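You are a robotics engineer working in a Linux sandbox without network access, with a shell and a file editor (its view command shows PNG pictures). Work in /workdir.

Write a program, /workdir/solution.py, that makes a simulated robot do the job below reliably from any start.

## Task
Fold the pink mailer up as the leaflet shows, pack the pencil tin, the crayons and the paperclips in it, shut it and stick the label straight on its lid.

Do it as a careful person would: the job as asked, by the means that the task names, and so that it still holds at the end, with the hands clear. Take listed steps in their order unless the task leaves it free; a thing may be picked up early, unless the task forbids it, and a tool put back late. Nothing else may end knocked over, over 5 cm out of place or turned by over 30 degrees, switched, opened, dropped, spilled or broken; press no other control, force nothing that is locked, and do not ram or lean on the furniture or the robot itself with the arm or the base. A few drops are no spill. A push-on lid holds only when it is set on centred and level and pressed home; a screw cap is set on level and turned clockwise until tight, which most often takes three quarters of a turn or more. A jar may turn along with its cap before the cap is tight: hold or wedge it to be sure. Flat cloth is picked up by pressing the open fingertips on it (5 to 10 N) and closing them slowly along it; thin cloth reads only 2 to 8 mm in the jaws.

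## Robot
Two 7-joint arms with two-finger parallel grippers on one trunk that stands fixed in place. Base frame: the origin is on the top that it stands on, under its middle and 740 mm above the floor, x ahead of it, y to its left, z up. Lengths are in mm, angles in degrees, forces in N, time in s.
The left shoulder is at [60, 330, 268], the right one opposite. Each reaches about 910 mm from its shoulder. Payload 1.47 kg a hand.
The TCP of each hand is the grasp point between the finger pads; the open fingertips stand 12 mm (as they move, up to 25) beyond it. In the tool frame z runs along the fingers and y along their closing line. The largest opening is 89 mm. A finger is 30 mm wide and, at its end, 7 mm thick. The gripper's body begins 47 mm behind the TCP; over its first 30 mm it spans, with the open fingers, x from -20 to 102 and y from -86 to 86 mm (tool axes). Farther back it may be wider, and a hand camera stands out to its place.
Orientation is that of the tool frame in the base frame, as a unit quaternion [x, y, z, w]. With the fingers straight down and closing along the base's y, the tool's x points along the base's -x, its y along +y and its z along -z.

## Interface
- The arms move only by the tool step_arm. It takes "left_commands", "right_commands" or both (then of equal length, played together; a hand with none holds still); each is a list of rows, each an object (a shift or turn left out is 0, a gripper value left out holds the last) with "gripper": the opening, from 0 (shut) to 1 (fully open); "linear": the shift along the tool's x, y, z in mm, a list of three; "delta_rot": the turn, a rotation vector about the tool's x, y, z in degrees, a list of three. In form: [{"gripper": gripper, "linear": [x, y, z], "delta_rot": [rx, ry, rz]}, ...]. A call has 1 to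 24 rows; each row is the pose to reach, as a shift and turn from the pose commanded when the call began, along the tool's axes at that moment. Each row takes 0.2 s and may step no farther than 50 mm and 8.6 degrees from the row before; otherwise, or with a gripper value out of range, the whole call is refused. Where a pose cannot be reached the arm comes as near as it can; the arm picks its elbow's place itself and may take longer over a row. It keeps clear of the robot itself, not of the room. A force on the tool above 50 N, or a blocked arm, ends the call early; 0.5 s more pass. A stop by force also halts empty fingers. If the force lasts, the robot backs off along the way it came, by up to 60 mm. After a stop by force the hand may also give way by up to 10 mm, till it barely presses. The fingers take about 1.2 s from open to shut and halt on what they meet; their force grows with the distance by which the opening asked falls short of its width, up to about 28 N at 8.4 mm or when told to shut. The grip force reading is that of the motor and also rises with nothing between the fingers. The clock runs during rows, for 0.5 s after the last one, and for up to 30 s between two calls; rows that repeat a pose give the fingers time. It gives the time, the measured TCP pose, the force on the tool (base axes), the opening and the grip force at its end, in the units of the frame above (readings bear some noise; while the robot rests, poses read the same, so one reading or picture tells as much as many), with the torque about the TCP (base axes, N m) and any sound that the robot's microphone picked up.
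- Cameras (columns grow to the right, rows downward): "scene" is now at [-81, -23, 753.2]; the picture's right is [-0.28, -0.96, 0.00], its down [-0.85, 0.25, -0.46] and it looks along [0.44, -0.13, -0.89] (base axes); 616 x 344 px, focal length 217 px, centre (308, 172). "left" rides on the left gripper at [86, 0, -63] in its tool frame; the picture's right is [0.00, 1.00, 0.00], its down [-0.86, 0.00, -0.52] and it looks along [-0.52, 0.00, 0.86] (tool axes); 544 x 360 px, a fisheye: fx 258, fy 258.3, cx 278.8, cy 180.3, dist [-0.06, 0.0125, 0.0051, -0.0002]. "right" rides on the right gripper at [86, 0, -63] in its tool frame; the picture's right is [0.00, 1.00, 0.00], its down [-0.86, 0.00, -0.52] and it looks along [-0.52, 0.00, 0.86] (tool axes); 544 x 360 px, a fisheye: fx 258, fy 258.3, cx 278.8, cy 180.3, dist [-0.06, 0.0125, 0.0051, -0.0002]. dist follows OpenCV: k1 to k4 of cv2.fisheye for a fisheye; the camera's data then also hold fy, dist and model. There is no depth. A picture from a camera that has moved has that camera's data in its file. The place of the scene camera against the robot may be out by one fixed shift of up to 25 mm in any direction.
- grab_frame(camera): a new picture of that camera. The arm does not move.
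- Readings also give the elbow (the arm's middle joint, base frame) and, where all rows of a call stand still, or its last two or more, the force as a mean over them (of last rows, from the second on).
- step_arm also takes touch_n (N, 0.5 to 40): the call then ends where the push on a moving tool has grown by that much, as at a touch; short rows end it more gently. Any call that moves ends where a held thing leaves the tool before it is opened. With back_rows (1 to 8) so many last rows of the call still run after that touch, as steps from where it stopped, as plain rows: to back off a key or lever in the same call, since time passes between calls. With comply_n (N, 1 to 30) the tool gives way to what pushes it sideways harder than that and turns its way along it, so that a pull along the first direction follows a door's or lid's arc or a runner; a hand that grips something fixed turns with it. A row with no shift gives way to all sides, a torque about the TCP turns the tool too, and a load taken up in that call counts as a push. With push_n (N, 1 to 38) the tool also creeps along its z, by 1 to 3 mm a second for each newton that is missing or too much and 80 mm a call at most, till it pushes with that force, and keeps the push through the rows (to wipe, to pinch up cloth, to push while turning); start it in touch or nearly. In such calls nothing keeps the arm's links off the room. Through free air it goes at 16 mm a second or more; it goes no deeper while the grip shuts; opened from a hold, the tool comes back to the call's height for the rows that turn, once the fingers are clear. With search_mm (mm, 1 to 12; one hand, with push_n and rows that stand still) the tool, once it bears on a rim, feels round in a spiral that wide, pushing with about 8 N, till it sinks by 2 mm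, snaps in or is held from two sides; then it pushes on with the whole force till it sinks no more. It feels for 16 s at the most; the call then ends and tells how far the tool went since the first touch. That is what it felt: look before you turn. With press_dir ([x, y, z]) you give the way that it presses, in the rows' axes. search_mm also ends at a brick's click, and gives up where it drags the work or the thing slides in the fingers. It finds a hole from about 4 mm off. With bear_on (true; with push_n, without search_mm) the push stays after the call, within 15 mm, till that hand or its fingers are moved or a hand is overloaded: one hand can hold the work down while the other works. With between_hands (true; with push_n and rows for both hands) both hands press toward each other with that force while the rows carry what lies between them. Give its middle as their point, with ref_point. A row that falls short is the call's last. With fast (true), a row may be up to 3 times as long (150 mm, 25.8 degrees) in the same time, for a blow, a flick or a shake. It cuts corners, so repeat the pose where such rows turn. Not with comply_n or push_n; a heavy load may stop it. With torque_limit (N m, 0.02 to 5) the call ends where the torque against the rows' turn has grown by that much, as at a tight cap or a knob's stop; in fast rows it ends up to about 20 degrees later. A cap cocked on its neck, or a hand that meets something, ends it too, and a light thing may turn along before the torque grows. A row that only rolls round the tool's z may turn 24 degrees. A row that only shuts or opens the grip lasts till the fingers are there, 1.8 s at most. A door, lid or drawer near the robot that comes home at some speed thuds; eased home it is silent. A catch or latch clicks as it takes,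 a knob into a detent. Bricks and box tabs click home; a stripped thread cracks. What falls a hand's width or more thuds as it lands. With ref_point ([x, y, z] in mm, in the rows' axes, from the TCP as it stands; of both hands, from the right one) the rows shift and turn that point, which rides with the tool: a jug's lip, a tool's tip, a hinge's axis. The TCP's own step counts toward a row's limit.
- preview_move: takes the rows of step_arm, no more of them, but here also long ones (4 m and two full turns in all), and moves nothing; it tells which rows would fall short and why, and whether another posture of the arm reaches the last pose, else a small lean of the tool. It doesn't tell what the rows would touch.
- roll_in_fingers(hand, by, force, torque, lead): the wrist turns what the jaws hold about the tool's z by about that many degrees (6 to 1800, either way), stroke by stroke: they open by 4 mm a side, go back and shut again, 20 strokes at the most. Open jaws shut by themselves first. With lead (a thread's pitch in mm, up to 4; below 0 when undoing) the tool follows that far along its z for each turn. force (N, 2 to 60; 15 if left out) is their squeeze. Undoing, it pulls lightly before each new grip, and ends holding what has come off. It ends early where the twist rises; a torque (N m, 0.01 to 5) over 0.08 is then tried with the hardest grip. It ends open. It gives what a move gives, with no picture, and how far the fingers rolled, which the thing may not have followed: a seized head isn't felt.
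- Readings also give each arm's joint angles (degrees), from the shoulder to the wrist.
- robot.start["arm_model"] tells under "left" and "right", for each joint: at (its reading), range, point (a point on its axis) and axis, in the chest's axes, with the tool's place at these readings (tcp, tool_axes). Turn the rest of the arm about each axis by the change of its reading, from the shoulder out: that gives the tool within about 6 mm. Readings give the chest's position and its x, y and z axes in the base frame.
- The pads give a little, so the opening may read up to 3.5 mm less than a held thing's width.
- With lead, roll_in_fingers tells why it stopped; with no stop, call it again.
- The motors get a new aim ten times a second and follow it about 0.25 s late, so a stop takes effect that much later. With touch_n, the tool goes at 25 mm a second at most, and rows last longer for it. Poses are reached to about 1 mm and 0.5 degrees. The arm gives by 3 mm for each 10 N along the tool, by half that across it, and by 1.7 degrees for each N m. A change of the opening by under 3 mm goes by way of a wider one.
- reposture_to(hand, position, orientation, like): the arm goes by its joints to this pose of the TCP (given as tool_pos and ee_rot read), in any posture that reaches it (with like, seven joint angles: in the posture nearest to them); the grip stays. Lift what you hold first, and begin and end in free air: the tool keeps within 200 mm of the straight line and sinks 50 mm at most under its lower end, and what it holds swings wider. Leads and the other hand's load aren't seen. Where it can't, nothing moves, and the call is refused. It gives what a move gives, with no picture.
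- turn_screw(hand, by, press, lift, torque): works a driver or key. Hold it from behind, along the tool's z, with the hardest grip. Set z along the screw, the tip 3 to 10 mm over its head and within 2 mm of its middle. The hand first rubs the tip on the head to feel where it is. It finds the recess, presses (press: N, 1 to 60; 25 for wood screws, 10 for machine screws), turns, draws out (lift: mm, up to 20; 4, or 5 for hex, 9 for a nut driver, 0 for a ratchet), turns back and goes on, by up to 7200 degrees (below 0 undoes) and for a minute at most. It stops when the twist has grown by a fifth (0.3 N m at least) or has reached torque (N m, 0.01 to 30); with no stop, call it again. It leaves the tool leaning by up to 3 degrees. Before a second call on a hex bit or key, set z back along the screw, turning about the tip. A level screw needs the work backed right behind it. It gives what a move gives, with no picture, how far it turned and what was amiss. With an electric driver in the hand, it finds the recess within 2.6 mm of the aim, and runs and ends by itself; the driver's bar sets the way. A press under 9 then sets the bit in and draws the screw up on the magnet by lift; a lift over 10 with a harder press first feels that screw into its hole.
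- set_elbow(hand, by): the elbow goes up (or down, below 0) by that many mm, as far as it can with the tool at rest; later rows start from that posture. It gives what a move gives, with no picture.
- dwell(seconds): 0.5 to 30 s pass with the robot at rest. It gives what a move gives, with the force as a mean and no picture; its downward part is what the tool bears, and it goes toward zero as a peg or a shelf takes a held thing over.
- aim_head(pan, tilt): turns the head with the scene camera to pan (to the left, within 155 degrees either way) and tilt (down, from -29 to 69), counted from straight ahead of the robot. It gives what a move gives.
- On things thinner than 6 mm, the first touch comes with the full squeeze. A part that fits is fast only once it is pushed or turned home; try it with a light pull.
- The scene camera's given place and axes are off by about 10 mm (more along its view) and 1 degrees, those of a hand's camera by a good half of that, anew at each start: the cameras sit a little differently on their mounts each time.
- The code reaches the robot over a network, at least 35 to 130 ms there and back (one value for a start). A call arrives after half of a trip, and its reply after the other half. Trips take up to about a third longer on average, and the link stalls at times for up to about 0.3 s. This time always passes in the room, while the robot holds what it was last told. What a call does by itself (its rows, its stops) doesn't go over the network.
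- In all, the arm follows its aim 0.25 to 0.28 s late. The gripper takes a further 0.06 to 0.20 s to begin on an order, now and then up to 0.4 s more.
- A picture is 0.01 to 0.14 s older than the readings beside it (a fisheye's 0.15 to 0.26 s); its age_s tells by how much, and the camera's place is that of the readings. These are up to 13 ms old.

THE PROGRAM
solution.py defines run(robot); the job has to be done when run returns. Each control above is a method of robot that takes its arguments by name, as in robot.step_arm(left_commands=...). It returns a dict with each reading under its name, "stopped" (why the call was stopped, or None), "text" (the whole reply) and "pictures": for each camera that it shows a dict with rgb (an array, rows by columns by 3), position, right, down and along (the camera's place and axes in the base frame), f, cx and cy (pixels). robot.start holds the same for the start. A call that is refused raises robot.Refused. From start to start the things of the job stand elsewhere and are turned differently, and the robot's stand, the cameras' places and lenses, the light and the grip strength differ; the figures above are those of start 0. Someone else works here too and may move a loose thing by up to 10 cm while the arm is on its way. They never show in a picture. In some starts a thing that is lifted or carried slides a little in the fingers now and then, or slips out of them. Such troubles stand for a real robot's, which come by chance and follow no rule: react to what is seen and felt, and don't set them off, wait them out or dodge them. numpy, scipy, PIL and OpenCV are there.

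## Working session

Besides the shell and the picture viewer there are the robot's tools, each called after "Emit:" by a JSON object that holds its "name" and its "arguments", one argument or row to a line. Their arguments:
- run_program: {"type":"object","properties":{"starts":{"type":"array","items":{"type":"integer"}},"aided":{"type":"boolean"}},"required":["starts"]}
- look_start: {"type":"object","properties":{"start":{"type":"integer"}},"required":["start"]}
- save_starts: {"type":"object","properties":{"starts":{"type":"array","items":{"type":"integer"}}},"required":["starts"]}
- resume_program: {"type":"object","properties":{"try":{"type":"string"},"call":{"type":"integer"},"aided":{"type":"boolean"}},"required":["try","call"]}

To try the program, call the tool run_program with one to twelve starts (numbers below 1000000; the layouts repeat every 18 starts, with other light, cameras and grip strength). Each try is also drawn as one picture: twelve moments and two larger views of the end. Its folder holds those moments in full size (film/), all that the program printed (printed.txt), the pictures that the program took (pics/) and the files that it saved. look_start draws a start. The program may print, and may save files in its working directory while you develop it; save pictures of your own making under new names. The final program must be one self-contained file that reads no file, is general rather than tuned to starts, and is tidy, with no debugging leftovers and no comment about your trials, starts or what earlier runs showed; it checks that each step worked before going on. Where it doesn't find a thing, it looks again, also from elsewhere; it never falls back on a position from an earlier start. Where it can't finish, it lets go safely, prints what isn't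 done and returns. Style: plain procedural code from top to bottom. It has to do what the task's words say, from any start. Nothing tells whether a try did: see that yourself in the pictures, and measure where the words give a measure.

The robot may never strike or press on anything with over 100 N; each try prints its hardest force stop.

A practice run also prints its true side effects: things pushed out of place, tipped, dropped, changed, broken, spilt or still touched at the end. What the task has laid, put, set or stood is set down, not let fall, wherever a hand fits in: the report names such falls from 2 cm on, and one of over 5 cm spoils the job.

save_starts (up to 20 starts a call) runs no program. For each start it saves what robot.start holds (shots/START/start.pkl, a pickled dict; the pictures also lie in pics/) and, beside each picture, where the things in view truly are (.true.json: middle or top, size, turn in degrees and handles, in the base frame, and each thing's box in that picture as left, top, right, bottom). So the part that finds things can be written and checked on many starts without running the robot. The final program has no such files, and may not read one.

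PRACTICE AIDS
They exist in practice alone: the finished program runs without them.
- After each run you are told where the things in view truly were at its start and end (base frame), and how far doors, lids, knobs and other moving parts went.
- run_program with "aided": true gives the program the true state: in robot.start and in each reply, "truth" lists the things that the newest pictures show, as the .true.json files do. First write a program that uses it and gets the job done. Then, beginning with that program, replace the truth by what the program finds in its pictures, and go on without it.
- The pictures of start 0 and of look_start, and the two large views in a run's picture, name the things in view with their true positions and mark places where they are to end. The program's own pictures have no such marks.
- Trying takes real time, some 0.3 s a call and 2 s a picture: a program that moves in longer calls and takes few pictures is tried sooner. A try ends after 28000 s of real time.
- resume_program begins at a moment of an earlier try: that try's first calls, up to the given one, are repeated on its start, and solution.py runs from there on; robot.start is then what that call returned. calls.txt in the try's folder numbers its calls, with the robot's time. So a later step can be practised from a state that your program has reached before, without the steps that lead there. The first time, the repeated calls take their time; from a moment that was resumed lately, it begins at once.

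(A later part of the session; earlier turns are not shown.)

```bash
cd /workdir && wc -l dev/*.py solution.py && grep -n "" runs/088_start132/out.txt | sed -n 1,400p | cut -c1-220 | grep -n -i -E "tin|slip|lost|packed|carry|drop|fell" | head -60
```

```text
     20 dev/berth.py
     20 dev/cam.py
    417 dev/core.py
    102 dev/dbg.py
     82 dev/dbg_old.py
     14 dev/dist.py
     19 dev/e1.py
     31 dev/e2.py
     24 dev/e3.py
     23 dev/e4.py
     28 dev/e5.py
     11 dev/ed.py
     21 dev/env.py
     85 dev/fake.py
   1354 dev/job.py
    385 dev/job_old.py
     17 dev/lg.py
    146 dev/lib0.py
      8 dev/lint.py
     25 dev/lk.py
      4 dev/mkres.py
     10 dev/mont.py
      8 dev/peek.py
     18 dev/rolls.py
    267 dev/see.py
     10 dev/ser.py
   1722 dev/sol_062.py
   1798 dev/sol_063.py
   1836 dev/sol_065.py
   1981 dev/sol_071.py
   1993 dev/sol_072.py
   1930 dev/sol_075.py
   2035 dev/sol_080.py
   2038 dev/sol_088.py
     16 dev/t1.py
     11 dev/t2.py
     10 dev/t3.py
     12 dev/t4.py
     16 dev/t5.py
     14 dev/t6.py
     13 dev/t7.py
     11 dev/t8.py
     32 dev/vis.py
     12 dev/x1.py
     36 dev/x2.py
     26 dev/x3.py
     53 dev/x4.py
     29 dev/x5.py
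      6 dev/x6.py
     18 dev/x7.py
     33 dev/x8.py
      4 dev/xr.py
     14 dev/zz.py
   2140 solution.py
  20988 total
78:78:Stopped: the lid did not go home. Not done: shutting it, sticking the label on.
```

```bash
cd /workdir && grep -n "^def " dev/job.py dev/core.py dev/see.py
```

```text
dev/job.py:5:def look(*cameras):
dev/job.py:10:def survey(swing=6):
dev/job.py:16:def locate(views, shape, guesses, turns=(0,), reaches=(8, 5, 3), calibrate=False):
dev/job.py:26:def locate_goods(name, views):
dev/job.py:40:def spot(name, views, calibrate=False):
dev/job.py:60:def find(name, views, calibrate=False):
dev/job.py:69:def find_leaflet(views):
dev/job.py:86:def leaflet_ahead():
dev/job.py:90:def look_over_table():
dev/job.py:110:def colour_cover(views, colour, place, faces):
dev/job.py:115:def pink_cover(views, place, folds):
dev/job.py:119:def trace_mailer(views):
dev/job.py:128:def see_mailer(side, *gauged):
dev/job.py:160:def on_mailer(*path):
dev/job.py:164:def offset(waypoint, by):
dev/job.py:168:def above(waypoint, height):
dev/job.py:172:def leaning(toward, angle, camera):
dev/job.py:177:def hand_on(side):
dev/job.py:182:def tip_height(hand):
dev/job.py:188:def pushing(point, normal, axes):
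dev/job.py:195:def front_flap(side):
dev/job.py:199:def side_flap(side, v):
dev/job.py:203:def on_edge(flap, angle, lean, opening=OPEN, depth=0.0, bite=0.0):
dev/job.py:213:def on_front_wall(u, lean=0.0, floor=0.0, wall=90.0):
dev/job.py:220:def behind_lid(side, angle):
dev/job.py:230:def on_back(side, angle, radius):
dev/job.py:237:def behind_ear(side, end, angle):
dev/job.py:247:def ear_path(side, name):
dev/job.py:257:def under_side(side, radius, angle, lean=25, opening=60):
dev/job.py:263:def astride_side(side, u, z, lean, opening):
dev/job.py:269:def lid_frames(lid, tuck):
dev/job.py:275:def on_tuck_flap(side, lid, tuck, opening, back=0):
dev/job.py:280:def behind_wing(side, angle):
dev/job.py:286:def over_lid(side, lid, radius, lean, opening):
dev/job.py:292:def tucking(side, lid, tuck, lean, opening):
dev/job.py:300:def hold_down(hand, point, axes, newtons):
dev/job.py:307:def hold_floor(side):
dev/job.py:324:def hold_flap(side):
dev/job.py:332:def let_up(hand, height=130):
dev/job.py:338:def step_aside(side):
dev/job.py:343:def holds_card(hand):
dev/job.py:347:def take_front_wall(side, lean=4):
dev/job.py:361:def leave_front_wall(side):
dev/job.py:366:def overbend(hand, path, seconds):
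dev/job.py:375:def table_edge():
dev/job.py:380:def moved_to(place, path):
dev/job.py:384:def creasing(side):
dev/job.py:388:def slide_to(x, y, yaw, bend):
dev/job.py:395:def inner_place(side, aside=0, berth=176):
dev/job.py:403:def folding_work(side, whole=True):
dev/job.py:417:def space_needed(work):
dev/job.py:424:def swept(way, rim, middles, radii):
dev/job.py:430:def choose_workplace(side):
dev/job.py:458:def clear_away(balls):
dev/job.py:469:def drag_blank(goal):
dev/job.py:479:def choose_pivot():
dev/job.py:486:def turn_blank():
dev/job.py:513:def feel_edge(hand, flap, newtons):
dev/job.py:533:def reach_flap(hand, flap, afterwards):
dev/job.py:537:def prise(hand, flap, newtons):
dev/job.py:550:def raise_front_wall(side):
dev/job.py:582:def move_to_workplace(side, way):
dev/job.py:590:def break_long_creases(side):
dev/job.py:611:def raise_back_wall(side):
dev/job.py:627:def crease_back_wall(side):
dev/job.py:647:def push_in_ear(side, name):
dev/job.py:658:def fold_ears_at(side, names):
dev/job.py:668:def fold_ears(side, *names):
dev/job.py:676:def raise_side(side, v):
dev/job.py:695:def right_lid(side):
dev/job.py:705:def press_tabs_home(side):
dev/job.py:719:def roll_side(side):
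dev/job.py:750:def draw_in(side, place):
dev/job.py:756:def fold_mailer():
dev/job.py:800:def holding(lean, roll=0.0):
dev/job.py:806:def slots_for(name, lean):
dev/job.py:813:def shoulder_berth(hand, swing):
dev/job.py:819:def hand_berth(hand, swing):
dev/job.py:824:def swing_from(name, hand, berths=(shoulder_berth, hand_berth)):
dev/job.py:830:def obstacles(name):
dev/job.py:837:def approach(grasp, opening):
dev/job.py:844:def way_aside(name, hand, keep_free):
dev/job.py:864:def plan_grasp(name, caution, keep_free):
dev/job.py:898:def in_mailer(name):
dev/job.py:902:def lies_flat(name):
dev/job.py:906:def is_packed(name, view, leeway):
dev/job.py:914:def holds_goods(hand):
dev/job.py:918:def has_moved(before, after):
dev/job.py:923:def slide_in_fingers(name, plan):
dev/job.py:930:def take(name, plan):
dev/job.py:946:def carry_to(hand, goal):
dev/job.py:951:def fetch(name, plan):
dev/job.py:971:def set_down(hand, goal, leeway):
dev/job.py:983:def lay(name, plan, slack):
dev/job.py:996:def open_way(name, ways):
dev/job.py:1006:def reach_for(name, options):
dev/job.py:1018:def tip_flat(name):
dev/job.py:1029:def drag_out(name):
dev/job.py:1049:def carry_over(name, attempt, keep_free=None):
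dev/job.py:1072:def pack(name):
dev/job.py:1077:def pack_goods():
dev/job.py:1084:def crease_tuck_flap(side):
dev/job.py:1105:def fold_wing(side):
dev/job.py:1120:def hold_ridge(side):
dev/job.py:1129:def lower_lid(side):
dev/job.py:1155:def press_lid_home(side):
dev/job.py:1167:def shut_mailer():
dev/job.py:1201:def on_label(frame, corner, pitch, camera, opening=0, back=0):
dev/job.py:1207:def label_place():
dev/job.py:1212:def laying(corner, camera, droop, opening=0, back=0):
dev/job.py:1218:def plan_peeling():
dev/job.py:1232:def peel_label():
dev/job.py:1260:def see_label(side, height, droop):
dev/job.py:1275:def lay_label():
dev/job.py:1304:def stick_label():
dev/job.py:1321:def start_up(robot):
dev/job.py:1332:def let_go():
dev/job.py:1341:def run(robot):
dev/core.py:32:def sin(degrees):
dev/core.py:36:def cos(degrees):
dev/core.py:40:def unit(vector):
dev/core.py:45:def heading(vector):
dev/core.py:49:def wrap(angle, period=360):
dev/core.py:53:def pose(place=(0, 0, 0), axes=np.eye(3)):
dev/core.py:60:def spin(vector):
dev/core.py:65:def spin_of(axes):
dev/core.py:69:def turn_about(point, vector):
dev/core.py:74:def flat_pose(x, y, yaw, z=0.0):
dev/core.py:78:def carry(frame, points):
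dev/core.py:82:def tool_axes(along, camera):
dev/core.py:89:def tip_reach(opening):
dev/core.py:94:def tips_at(point, axes, opening=0.0, finger=None):
dev/core.py:105:def forward(hand, joints):
dev/core.py:122:def inverse(hand, target, seeds, rounds):
dev/core.py:138:def arm_balls(hand, joints):
dev/core.py:149:def hand_balls(frames, opening):
dev/core.py:159:def limb_balls(hand, joints):
dev/core.py:166:def block_distance(points, block):
dev/core.py:173:def robot_blocks():
dev/core.py:180:def room(balls, blocks, other=None):
dev/core.py:190:def arm_room(hand, joints):
dev/core.py:198:def hand_room(path, blocks):
dev/core.py:202:def rate_postures(hand, path, inertia=0.04):
dev/core.py:231:def note(reply):
dev/core.py:240:def tool_pose(hand):
dev/core.py:244:def posture(hand):
dev/core.py:248:def width(hand):
dev/core.py:252:def force(hand):
dev/core.py:256:def move(hand, path, step=40.0, rest=0, **options):
dev/core.py:296:def settle(hand):
dev/core.py:303:def shift(hand, by, opening=None, **options):
dev/core.py:308:def grip(hand, opening):
dev/core.py:313:def wait(seconds):
dev/core.py:317:def pressing(hand, newtons):
dev/core.py:322:def bear_down(hand, newtons):
dev/core.py:332:def reposture(hand, joints, target=None, halvings=2):
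dev/core.py:355:def routes(hand, goal, load):
dev/core.py:388:def travel(hand, path, load=20.0):
dev/core.py:405:def parking(hand, swing):
dev/core.py:416:def park(hand, swing=6):
dev/see.py:4:def slab(u0, u1, v0, v1, z=0.0):
dev/see.py:8:def cuboid(length, breadth, height, v=0.0):
dev/see.py:17:def mailer_panels(folds):
dev/see.py:43:def mailer_faces(folds):
dev/see.py:47:def mailer_blocks():
dev/see.py:54:def robot_balls():
dev/see.py:64:def colour_cast(view, rgb):
dev/see.py:75:def take_picture(camera):
dev/see.py:99:def project(view, points, mount=None):
dev/see.py:111:def sample(view, colour, pixels):
dev/see.py:119:def hidden(view, points):
dev/see.py:132:def silhouette(view, faces):
dev/see.py:140:def outline_marks(view, faces):
dev/see.py:165:def find_edges(view, colour, faces, reach):
dev/see.py:184:def fit_outline(views, model, guess, spread, reaches=(14, 8, 4, 3), calibrate=False):
dev/see.py:214:def top_view(views, colour, height, cell):
dev/see.py:222:def search(views, parts, height, cell, count):
dev/see.py:245:def lying(shape):
dev/see.py:250:def find_table(views):
dev/see.py:265:def table_room(points):
```

```bash
cd /workdir && cat runs/088_start132/out.txt | cut -c1-260 | tail -60; ls runs/088_start132
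```

```text
#127 252s overbend right d(0,-0,0.3) B82 -be154 L[0.6,-0.2,29.0] R[-0.6,-0.7,-0.1]
#131 265s overbend right d(0,-0,0.3) F73 -fe149 -be90 L[0.7,-0.1,29.2] R[-0.2,0.5,0.5]
#137 271s see_mailer -1 q0.83 <b82> d(0,1,-0.3) -fe86 L[0.7,0.4,29.0]
#137 271s fold_ears_at -1 d(0,1,-0.3)  L[0.7,0.4,29.0]
#148 298s overbend left d(0,1,-0.2) +be154 L[0.3,-0.7,0.5] R[-0.9,1.9,29.5]
#152 312s overbend left d(0,1,-0.1) +fe150 +be89 L[0.6,0.5,0.1] R[-1.0,1.8,29.4]
#159 320s see_mailer 1 q0.87 <b81> d(1,1,0.6) +fe87 R[-0.9,2.2,29.6]
#159 320s fold_ears_at 1 d(1,1,0.6)  R[-0.9,2.2,29.6]
#170 338s feel_edge left bite4 z-0.2 d(1,1,0.5)  L[6.6,-0.9,1.5] R[-1.0,1.8,29.4]
#172 343s prise left ok d(1,1,0.7) +t8 +i11 R[-1.4,2.3,29.9]
#175 353s overbend left d(1,1,0.6) +t43 +i29 L[0.1,-0.3,1.8] R[-0.9,1.6,29.4]
#182 361s see_mailer 1 q0.77 <+o40> d(1,2,0.8) +t22 +i13 R[-1.2,1.7,29.2]
#182 361s raise_side 1 d(1,2,0.8)  R[-1.2,1.7,29.2]
#185 370s take_front_wall 1 d(1,1,0.5) F89 +o41 L[-0.7,2.2,1.5] R[-0.8,1.8,29.2]
#200 392s feel_edge right bite8 z0.0 d(4,0,0.2)  L[3.3,-0.5,2.5] R[-6.5,0.7,4.5]
#202 397s prise right ok d(2,0,0.0) -t9 -i9 
#205 407s overbend right d(2,1,-0.2) -fe90 -o90 -t26 -i21 L[1.6,0.2,2.0] R[-2.1,0.2,0.5]
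#212 415s see_mailer -1 q0.89 <-o52> d(-0,2,0.1) -fe87 -t12 -i10 
#212 415s raise_side -1 d(-0,2,0.1)  
#215 424s overbend right d(-0,2,0.1) B89 L[-0.0,0.2,1.9]
#216 425s right_lid -1 d(-0,2,0.1)  
  #223 STOP stopped in row 4 (right hand): the held thing left the tool; the commanded pose is now the measured one
  #228 EXTRA {'heard': 'click, click'}
#229 451s roll_side -1 d(-0,2,0.1) -fe90 -i99 
  #238 STOP stopped in row 6 (left hand): the held thing left the tool; the commanded pose is now the measured one
  #244 STOP stopped in row 3 (left hand): the held thing left the tool; the commanded pose is now the measured one
  #249 EXTRA {'heard': 'click, click'}
#250 492s roll_side 1 d(-1,2,-0.2) +fe90 +o90 +t93 +i87 
#266 512s see_mailer 1 q0.94 <> d(-0,2,-0.3) -t82 
#266 512s plan_grasp crayo left lean12 66 s34 d(-0,2,-0.3)  
#275 527s spot crayo ok q0.97 e(2,0,0) d(-1,2,-0.3)  
#284 542s slide_in_fingers crayo 0 d(-0,2,-0.3)  
#291 553s pack crayo at[31.  7. 12.] yaw-90 tilt0 d(0,2,0.2)  
#291 553s plan_grasp paper left lean12 66 s35 d(0,2,0.2)  
#298 562s spot paper ok q0.91 e(2,-0,0) d(0,2,0.1)  
#307 577s slide_in_fingers paper 2 d(0,2,0.1)  
#314 587s pack paper at[-31.   5.  11.] yaw-90 tilt0 d(0,1,0.1)  
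#314 587s plan_grasp penci left lean2 80 s24 d(0,1,0.1)  
#321 601s spot penci ok q0.99 e(1,1,-0) d(0,1,0.0)  
  #327 EXTRA {'heard': 'thud'}
  #327 STOP stopped (left hand): the held thing left the tool; the commanded pose is now the measured one
  #327 posture left [112. -35. -66. 125. -27.  79. -26.] got [96.6, -13.6, -51.5, 108.9, -9.7, 86.8, -63.8]
#331 619s spot penci ok q0.80 e(2,0,0) z20 d(0,1,0.1)  
#331 619s pack penci at[-24. -12.  27.] yaw156 tilt1 d(0,1,0.1)  
  #333 posture right [-31.   1.  -1.  89.  10.  93.  34.] got [-53.3, 1.0, 21.6, 89.3, 9.5, 93.2, 33.8]
#338 629s see_mailer -1 q0.95 <> d(0,2,0.1)  
#341 638s take_front_wall 1 d(0,-0,-0.2)  
#348 646s see_mailer -1 q0.91 <> d(-0,1,0.4)  
#355 666s overbend right d(0,2,0.1) B86 T128 L[-1.5,1.4,0.1] R[2.5,-1.1,3.3]
#358 671s crease_tuck_flap -1 d(0,1,0.3) T73 
#364 692s overbend right d(1,2,-0.3) B91 L-6 -w168 L[0.4,1.2,-0.0] R[-0.2,-1.0,0.2]
#370 701s see_mailer -1 q0.93 <-w96> d(0,1,0.5) L-1 -w99 
#378 717s take_front_wall -1 d(1,-0,0.1) T65 
#382 733s overbend left d(1,1,0.4) L-5 +w171 L[0.2,-1.1,0.2] R[-0.2,1.3,-0.0]
#388 742s see_mailer 1 q0.91 <+w96> d(0,1,0.2) L-1 +w101 
#404 772s lower_lid -1 d(0,2,0.2) L69 T109 L[0.3,1.0,12.8] R[-1.3,-0.4,5.8]
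#412 784s press_lid_home -1 d(1,-1,0.4) L79 T99 -i96 -w89 
#423 798s see_mailer -1 q0.97 <l79> d(0,2,0.0) -t84 
Stopped: the lid did not go home. Not done: shutting it, sticking the label on.
end 807 real 1060 cpu 45
calls.txt
ev.pkl
film
film.png
log.pkl
look009.pkl
look012.pkl
look015.pkl
look018.pkl
look022.pkl
look025.pkl
look028.pkl
look042.pkl
look093.pkl
look104.pkl
look122.pkl
look137.pkl
look159.pkl
look182.pkl
look212.pkl
look266.pkl
look275.pkl
look284.pkl
look291.pkl
look298.pkl
look307.pkl
look314.pkl
look321.pkl
look331.pkl
look338.pkl
look348.pkl
look370.pkl
look388.pkl
look423.pkl
out.txt
pics
printed.txt
solution.py
```

```bash
cd /workdir && sed -n 795,1085p dev/job.py
```

```text
# ---------------------------------------------------------------- packing

SHORT_WAY = 400


def holding(lean, roll=0.0):
    """The hand across a thing that lies along u, leaning toward its camera at the +u end."""
    height = 4 + 15 * abs(sin(lean)) + 20 * abs(sin(roll))
    return tips_at(height * UP, spin(U * roll) @ leaning(U, lean, U), 48)[0]


def slots_for(name, lean):
    """The hand's poses that lay a thing in the mailer: the two small boxes across its floor, the tin along them on top."""
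    if name == 'pencil tin':
        return [st.mailer @ flat_pose(8 * end, -10, 90 - 90 * end, 20) @ holding(min(lean, 16), 8 * end) for end in (1, -1)]
    return [st.mailer @ flat_pose(*{'crayons': (31, 5), 'paperclips': (-31, 2)}[name], -90, 3) @ holding(np.clip(lean, 12, 19))]


def shoulder_berth(hand, swing):
    """The berth that the robot gives the shoulder of a parked arm, which bulges to one side."""
    shoulder = st.chest + st.model[hand]['point'][0]
    return flat_pose(*shoulder[:2], swing * np.sign(shoulder[1]), shoulder[2]) @ pose(25 * V), (0, 25, 0), 96


def hand_berth(hand, swing):
    """The column through a parked hand that the other hand has to stay out of."""
    return parking(hand, swing), (0, 0, 600), 150


def swing_from(name, hand, berths=(shoulder_berth, hand_berth)):
    """How far an arm is swung outward when parked, so that it leaves room over a thing."""
    over = st.places[name][:3, 3] + st.chest[2] * UP
    return max((6, 90), key=lambda swing: min(90, *(block_distance(over, berth(hand, swing)) for berth in berths)) - swing / 50)


def obstacles(name):
    """All that the hand must keep off when it takes a thing, with the berth that the robot gives its own feet and shoulders."""
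    berths = [shoulder_berth(hand, swing_from(name, hand, [shoulder_berth])) for hand in HANDS]
    berths += [(pose(st.model[hand]['point'][0] + 40 * UP), 0, 88) for hand in HANDS]
    return robot_blocks() + berths + mailer_blocks() + [block for other, block in st.blocks.items() if other != name]


def approach(grasp, opening):
    """The way down to a thing. Between the robot's columns, the hand first comes in level from the front."""
    over = grasp @ pose(-110 * UP)
    ahead = max(220 - over[0, 3], 0) * (abs(over[1, 3]) < 300)
    return [(pose(part * ahead * U) @ over, opening) for part in (1, 0.5, 0)] + [(grasp, opening)]


def way_aside(name, hand, keep_free):
    """A shift that takes a thing within easy reach and leaves room all round it, also from some balls; and the room that it lacks.

    Up to SHORT_WAY, the thing goes straight and low.
    """
    ways = np.array([spin(UP * angle) @ (far * U) for angle in range(0, 360, 5) for far in range(90, 900, 20)])
    lengths, stops = np.linalg.norm(ways, axis=1), st.places[name][:3, 3] + ways[:, None] * [[0.25], [0.5], [0.75], [1]]
    ends, radius, others = stops[:, -1], GOODS[name][1][0] / 2 + 30, obstacles(name)
    reach = np.linalg.norm(ends - st.model[hand]['point'][0], axis=1)
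    gaps = [room((stops[:, :3] + 110 * UP, np.array([45, 60, 75])), others) * (lengths < SHORT_WAY),
            room((ends[:, None] + [8 * UP, 150 * UP], np.array([radius, 120])), others), table_room(ends) - radius,
            room((ends[:, None], 140), robot_blocks()) / 3, reach - 260, 680 - reach, ends[:, 0] - 200,
            block_distance(ends, hand_berth(OTHER[hand], swing_from(name, OTHER[hand]))) - 70]
    if keep_free:
        gaps += [(cdist(ends, keep_free[0][0]) - keep_free[1]).min(1) - radius]
    lacks = -np.minimum(gaps, 0).sum(0)
    best = np.argmin(lacks + np.minimum(lengths, 500) / 20)
    return ways[best] - st.places[name][2, 3] * UP, lacks[best]


def plan_grasp(name, caution, keep_free):
    """The hand, its pose on a thing, its opening and its pose for setting the thing down that leave the most room.

    The plan also holds a spare place, and tells whether the thing is only set aside there (to keep some space free,
    or because it can only be taken awkwardly) and whether even this grasp is hopeless.
    Directions of the fingers that have already been tried in vain count for less.
    """
    place, others, overhang = st.places[name], obstacles(name), GOODS[name][1][0] / 2 - 10
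    options = sorted((abs(lean - 12) / 3 + abs(twist) / 3 + abs(roll) + 8 * (along > 0) + 8 * aside,
                      end + twist, lean, roll, along, aside) for aside in {True, bool(keep_free)} for end in (0, 180)
                     for twist, along in ((0, 0), (-22, 0), (22, 0), (0, overhang))[:1 if in_mailer(name) else 3 + aside]
                     for lean in (12, 2, 19, 28, 40)[:4 + (along > 0)] for roll in (0, -7, 7))
    best = SimpleNamespace(score=-np.inf)
    for hand in sorted(HANDS, key=lambda hand: np.linalg.norm(place[:3, 3] - st.model[hand]['point'][0])):
        margins = [rate_postures(hand, [above((slot, 0), 120), (slot, 0)])[1][0] for slot in slots_for(name, 12)]
        way, lack = way_aside(name, hand, keep_free)
        for cost, turn, lean, roll, along, aside in options:
            grasp = flat_pose(0, 0, turn) @ pose(along * U) @ holding(lean, roll)
            opening = 60 if in_mailer(name) else 66 if turn % 180 == 0 else 80
            spare = pose(way) @ place @ grasp
            path = approach(place @ grasp, opening) + aside * [(pose(way / 2) @ place @ grasp, 48), (spare, 48)]
            cost += aside * lack / 2 + 12 * sum(along_fingers @ path[0][0][:, 2] > cos(3) for along_fingers in st.tried)
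            score = min(25 + 6 * (hand_room(path[:4] + path[5:], others) - caution), 35 if aside else max(margins), 35) - cost
            if score > best.score:
                postures, ratings = rate_postures(hand, path)
                score = min(score, ratings[0] - cost - (6 if aside else 30) * (postures[0, 5] < 0))
            if score > best.score:
                best = SimpleNamespace(
                    score=score, hand=hand, grasp=grasp, opening=opening, lean=lean, spare=spare, aside=aside,
                    goal=spare if aside else slots_for(name, lean)[np.argmax(margins)],
                    hopeless=score + 6 * caution < (-25 if in_mailer(name) else -60))
    return best


def in_mailer(name):
    return np.linalg.norm((st.places[name] - st.mailer)[:3, 3]) < 90


def lies_flat(name):
    return st.places[name][2, 2] > 0.5


def is_packed(name, view, leeway):
    """Whether a thing shows on the mailer's floor, with at most some share of it where the lid's flaps come down."""
    colour, (length, breadth, _) = GOODS[name]
    grid = np.insert(np.mgrid[-100:101:4, -60:61:4].reshape(2, -1).T, 2, 36 if name == 'pencil tin' else 20, axis=1)
    shares = (sample(view, colour, project(view, carry(st.mailer, grid))) > 0.5) * 16 / (length * breadth)
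    return shares.sum() > 0.35 and shares[(abs(grid[:, 0]) > 82) | (grid[:, 1] < -54)].sum() < leeway


def holds_goods(hand):
    return 42 < width(hand) < 55 and st.opening[hand] == 0


def has_moved(before, after):
    gap = np.linalg.inv(before) @ after
    return np.linalg.norm(gap[:3, 3]) > 15 or abs(wrap(heading(gap[:, 0]), 180)) > 10


def slide_in_fingers(name, plan):
    """How far a thing has shifted from where it was gripped."""
    colour, size = GOODS[name]
    views, seat = look(plan.hand), tool_pose(plan.hand) @ np.linalg.inv(holding(plan.lean))
    return abs(max(range(-60, 61, 2), key=lambda by: colour_cover(views, colour, seat @ pose(by * U), cuboid(*size))))


def take(name, plan):
    """From above a thing, make sure that it is still there, go down and shut the fingers on it.

    Glare may hide it from here. Then it is enough that it has just been found again, unmoved, from elsewhere.
    """
    hand, place = plan.hand, st.places[name]
    if spot(name, look(hand, 'scene')) and not has_moved(place, st.places[name]):
        place = st.places[name] @ flat_pose(0, 0, 180 * (place[:, 0] @ st.places[name][:, 0] < 0))
    elif not st.tried:
        return
    if not move(hand, [(place @ plan.grasp @ pose(-40 * UP), plan.opening)], step=25, rest=1):
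        if move(hand, [(place @ plan.grasp, plan.opening)], touch_n=8):
            shift(hand, 5 * UP)
        grip(hand, 0)


def carry_to(hand, goal):
    if holds_goods(hand):
        travel(hand, [above((goal, 0), 125), (goal, 0)], load=70)


def fetch(name, plan):
    """Take a thing and bring it over its goal; tell whether it is in the fingers there."""
    hand, way = plan.hand, approach(st.places[name] @ plan.grasp, plan.opening)
    low = bool(plan.aside and np.linalg.norm((plan.goal - way[-1][0])[:3, 3]) < SHORT_WAY and not in_mailer(name))
    park(OTHER[hand], swing_from(name, OTHER[hand]))
    travel(hand, way + low * [((way[-1][0] + plan.goal) / 2, 0), (plan.goal, 0)])
    move(hand, way[2:3])
    take(name, plan)
    del st.blocks[name]
    st.tried.append(way[0][0][:, 2])
    if not holds_goods(hand):
        grip(hand, plan.opening)
    if holds_goods(hand) and low:
        move(hand, [above((stop, 0), 26) for stop in (st.aim[hand], plan.goal)], step=15)
    else:
        move(hand, [(stop, st.opening[hand]) for stop, _ in way[2::-2]], step=25)
        carry_to(hand, plan.goal)
    return holds_goods(hand)


def set_down(hand, goal, leeway):
    """Lower a thing till it touches, and let go unless that is too far above its goal; tell whether it has been set down."""
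    move(hand, [above((goal, 0), min(st.aim[hand][2, 3] - goal[2, 3], 90))], rest=1)
    if holds_goods(hand):
        move(hand, [above((goal, 0), -6)], touch_n=5)
    rests = holds_goods(hand) and tool_pose(hand)[2, 3] < goal[2, 3] + leeway
    if rests:
        grip(hand, 59)
    let_up(hand, 150)
    return rests


def lay(name, plan, slack):
    """Follow a plan; tell whether the thing went into the mailer. If it has slid or meets a wall, it goes to the spare place."""
    if not fetch(name, plan):
        return False
    if not plan.aside:
        if slide_in_fingers(name, plan) <= slack and set_down(plan.hand, plan.goal, 38):
            return True
        carry_to(plan.hand, plan.spare)
    if holds_goods(plan.hand):
        set_down(plan.hand, plan.spare, np.inf)
    return False


def open_way(name, ways):
    """Of some shifts, the one that takes a thing farthest into the open."""
    def openness(way):
        stops = st.places[name][:3, 3] + np.outer((0.3, 0.6, 1), way)
        gaps = room((stops[:, None] + 8 * UP, 0), obstacles(name))
        return np.minimum(gaps, 70).sum() + 3 * min(table_room(stops[-1]), 70) + min(stops[-1, 0], 200) / 2

    return max(ways, key=openness)


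def reach_for(name, options):
    """Of some paths by a thing, each with its cost, take the roomiest as far as its third pose; give the hand that did."""
    others = obstacles(name)
    options = sorted(((cost - 3 * min(hand_room(path, others), 8), path) for cost, path in options), key=lambda option: option[0])
    (_, path), hand = min(product(options[:12], HANDS),
                          key=lambda pair: pair[0][0] - min(rate_postures(pair[1], pair[0][1])[1][0], 25))
    park(OTHER[hand], swing_from(name, OTHER[hand]))
    travel(hand, path)
    move(hand, path[1:3], step=12)
    return hand


def tip_flat(name):
    """Tip a thing that stands on its side or end back onto its face; give the hand that did."""
    face, top = st.places[name][:3, 2], st.blocks[name][0][:3, 3] * (1, 1, 2) - 14 * UP
    way = open_way(name, (70 * face, -70 * face))
    hand = reach_for(name, [
        (lean / 10, [tips_at(top + by, leaning(-way, lean, spin(UP * camera) @ way)) for by in (100 * UP - way / 2, -way / 2, way / 2)])
        for lean, camera in product((0, 25), (90, -90))])
    let_up(hand)
    return hand


def drag_out(name):
    """Press the fingertips on a thing that they cannot get round, and draw it into the open; give the hand that did."""
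    length, breadth, height = GOODS[name][1]
    if in_mailer(name):
        way = (slots_for(name, 12)[0] - st.places[name])[:3, 3] * (1, 1, 0)
    else:
        way = open_way(name, [spin(UP * angle) @ (90 * U) for angle in range(0, 360, 10)])
    spots = carry(st.places[name], [(0, 0, height), *slab(9 - length / 2, length / 2 - 9, 9 - breadth / 2, breadth / 2 - 9, height)])
    options = []
    for point, turn, lean, camera in product(spots, (0, -45, 45), (15, 32, 45), (90, -90)):
        axes = spin(UP * turn) @ leaning(way, lean, spin(UP * camera) @ way)
        options.append((np.linalg.norm(point - spots[0]) / 6 + abs(turn) / 45,
                        [tips_at(point + by, axes) for by in (way + 110 * UP, way / 3 + 30 * UP, 12 * UP, way + 12 * UP)]))
    hand = reach_for(name, options)
    shift(hand, (0, 0, 0), rest=7, **pressing(hand, 8))
    shift(hand, way, step=3, **pressing(hand, 8))
    let_up(hand)
    return hand


def carry_over(name, attempt, keep_free=None):
    """Bring a thing one move nearer to the mailer, or aside; see where it has come to lie, and tell whether it is packed."""
    before, was_inside, laid = st.places[name], in_mailer(name), False
    if not lies_flat(name):
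        hand = tip_flat(name)
    else:
        plan = plan_grasp(name, 1.5 * attempt, keep_free)
        if plan.hopeless or len(st.tried) > 3:
            hand = drag_out(name)
        else:
            hand, laid = plan.hand, lay(name, plan, 8 + 4 * max(attempt - 4, 0))
    views = look(hand)
    if was_inside:
        see_mailer(1 if hand == hand_on(1) else -1)
    packed = is_packed(name, views[0], 0.02 + 0.04 * max(attempt - 4, 0))
    if not (laid and packed):
        find(name, views)
        packed = packed and in_mailer(name) and lies_flat(name)
    if packed or has_moved(before, st.places[name]):
        st.tried = []
    return packed


def pack(name):
    if not any(carry_over(name, attempt) for attempt in range(10)):
        raise Failed(f'the {name} could not be packed')


def pack_goods():
    for name in GOODS:
        pack(name)


# ---------------------------------------------------------------- shutting

def crease_tuck_flap(side):
    hand = hand_on(side)
```

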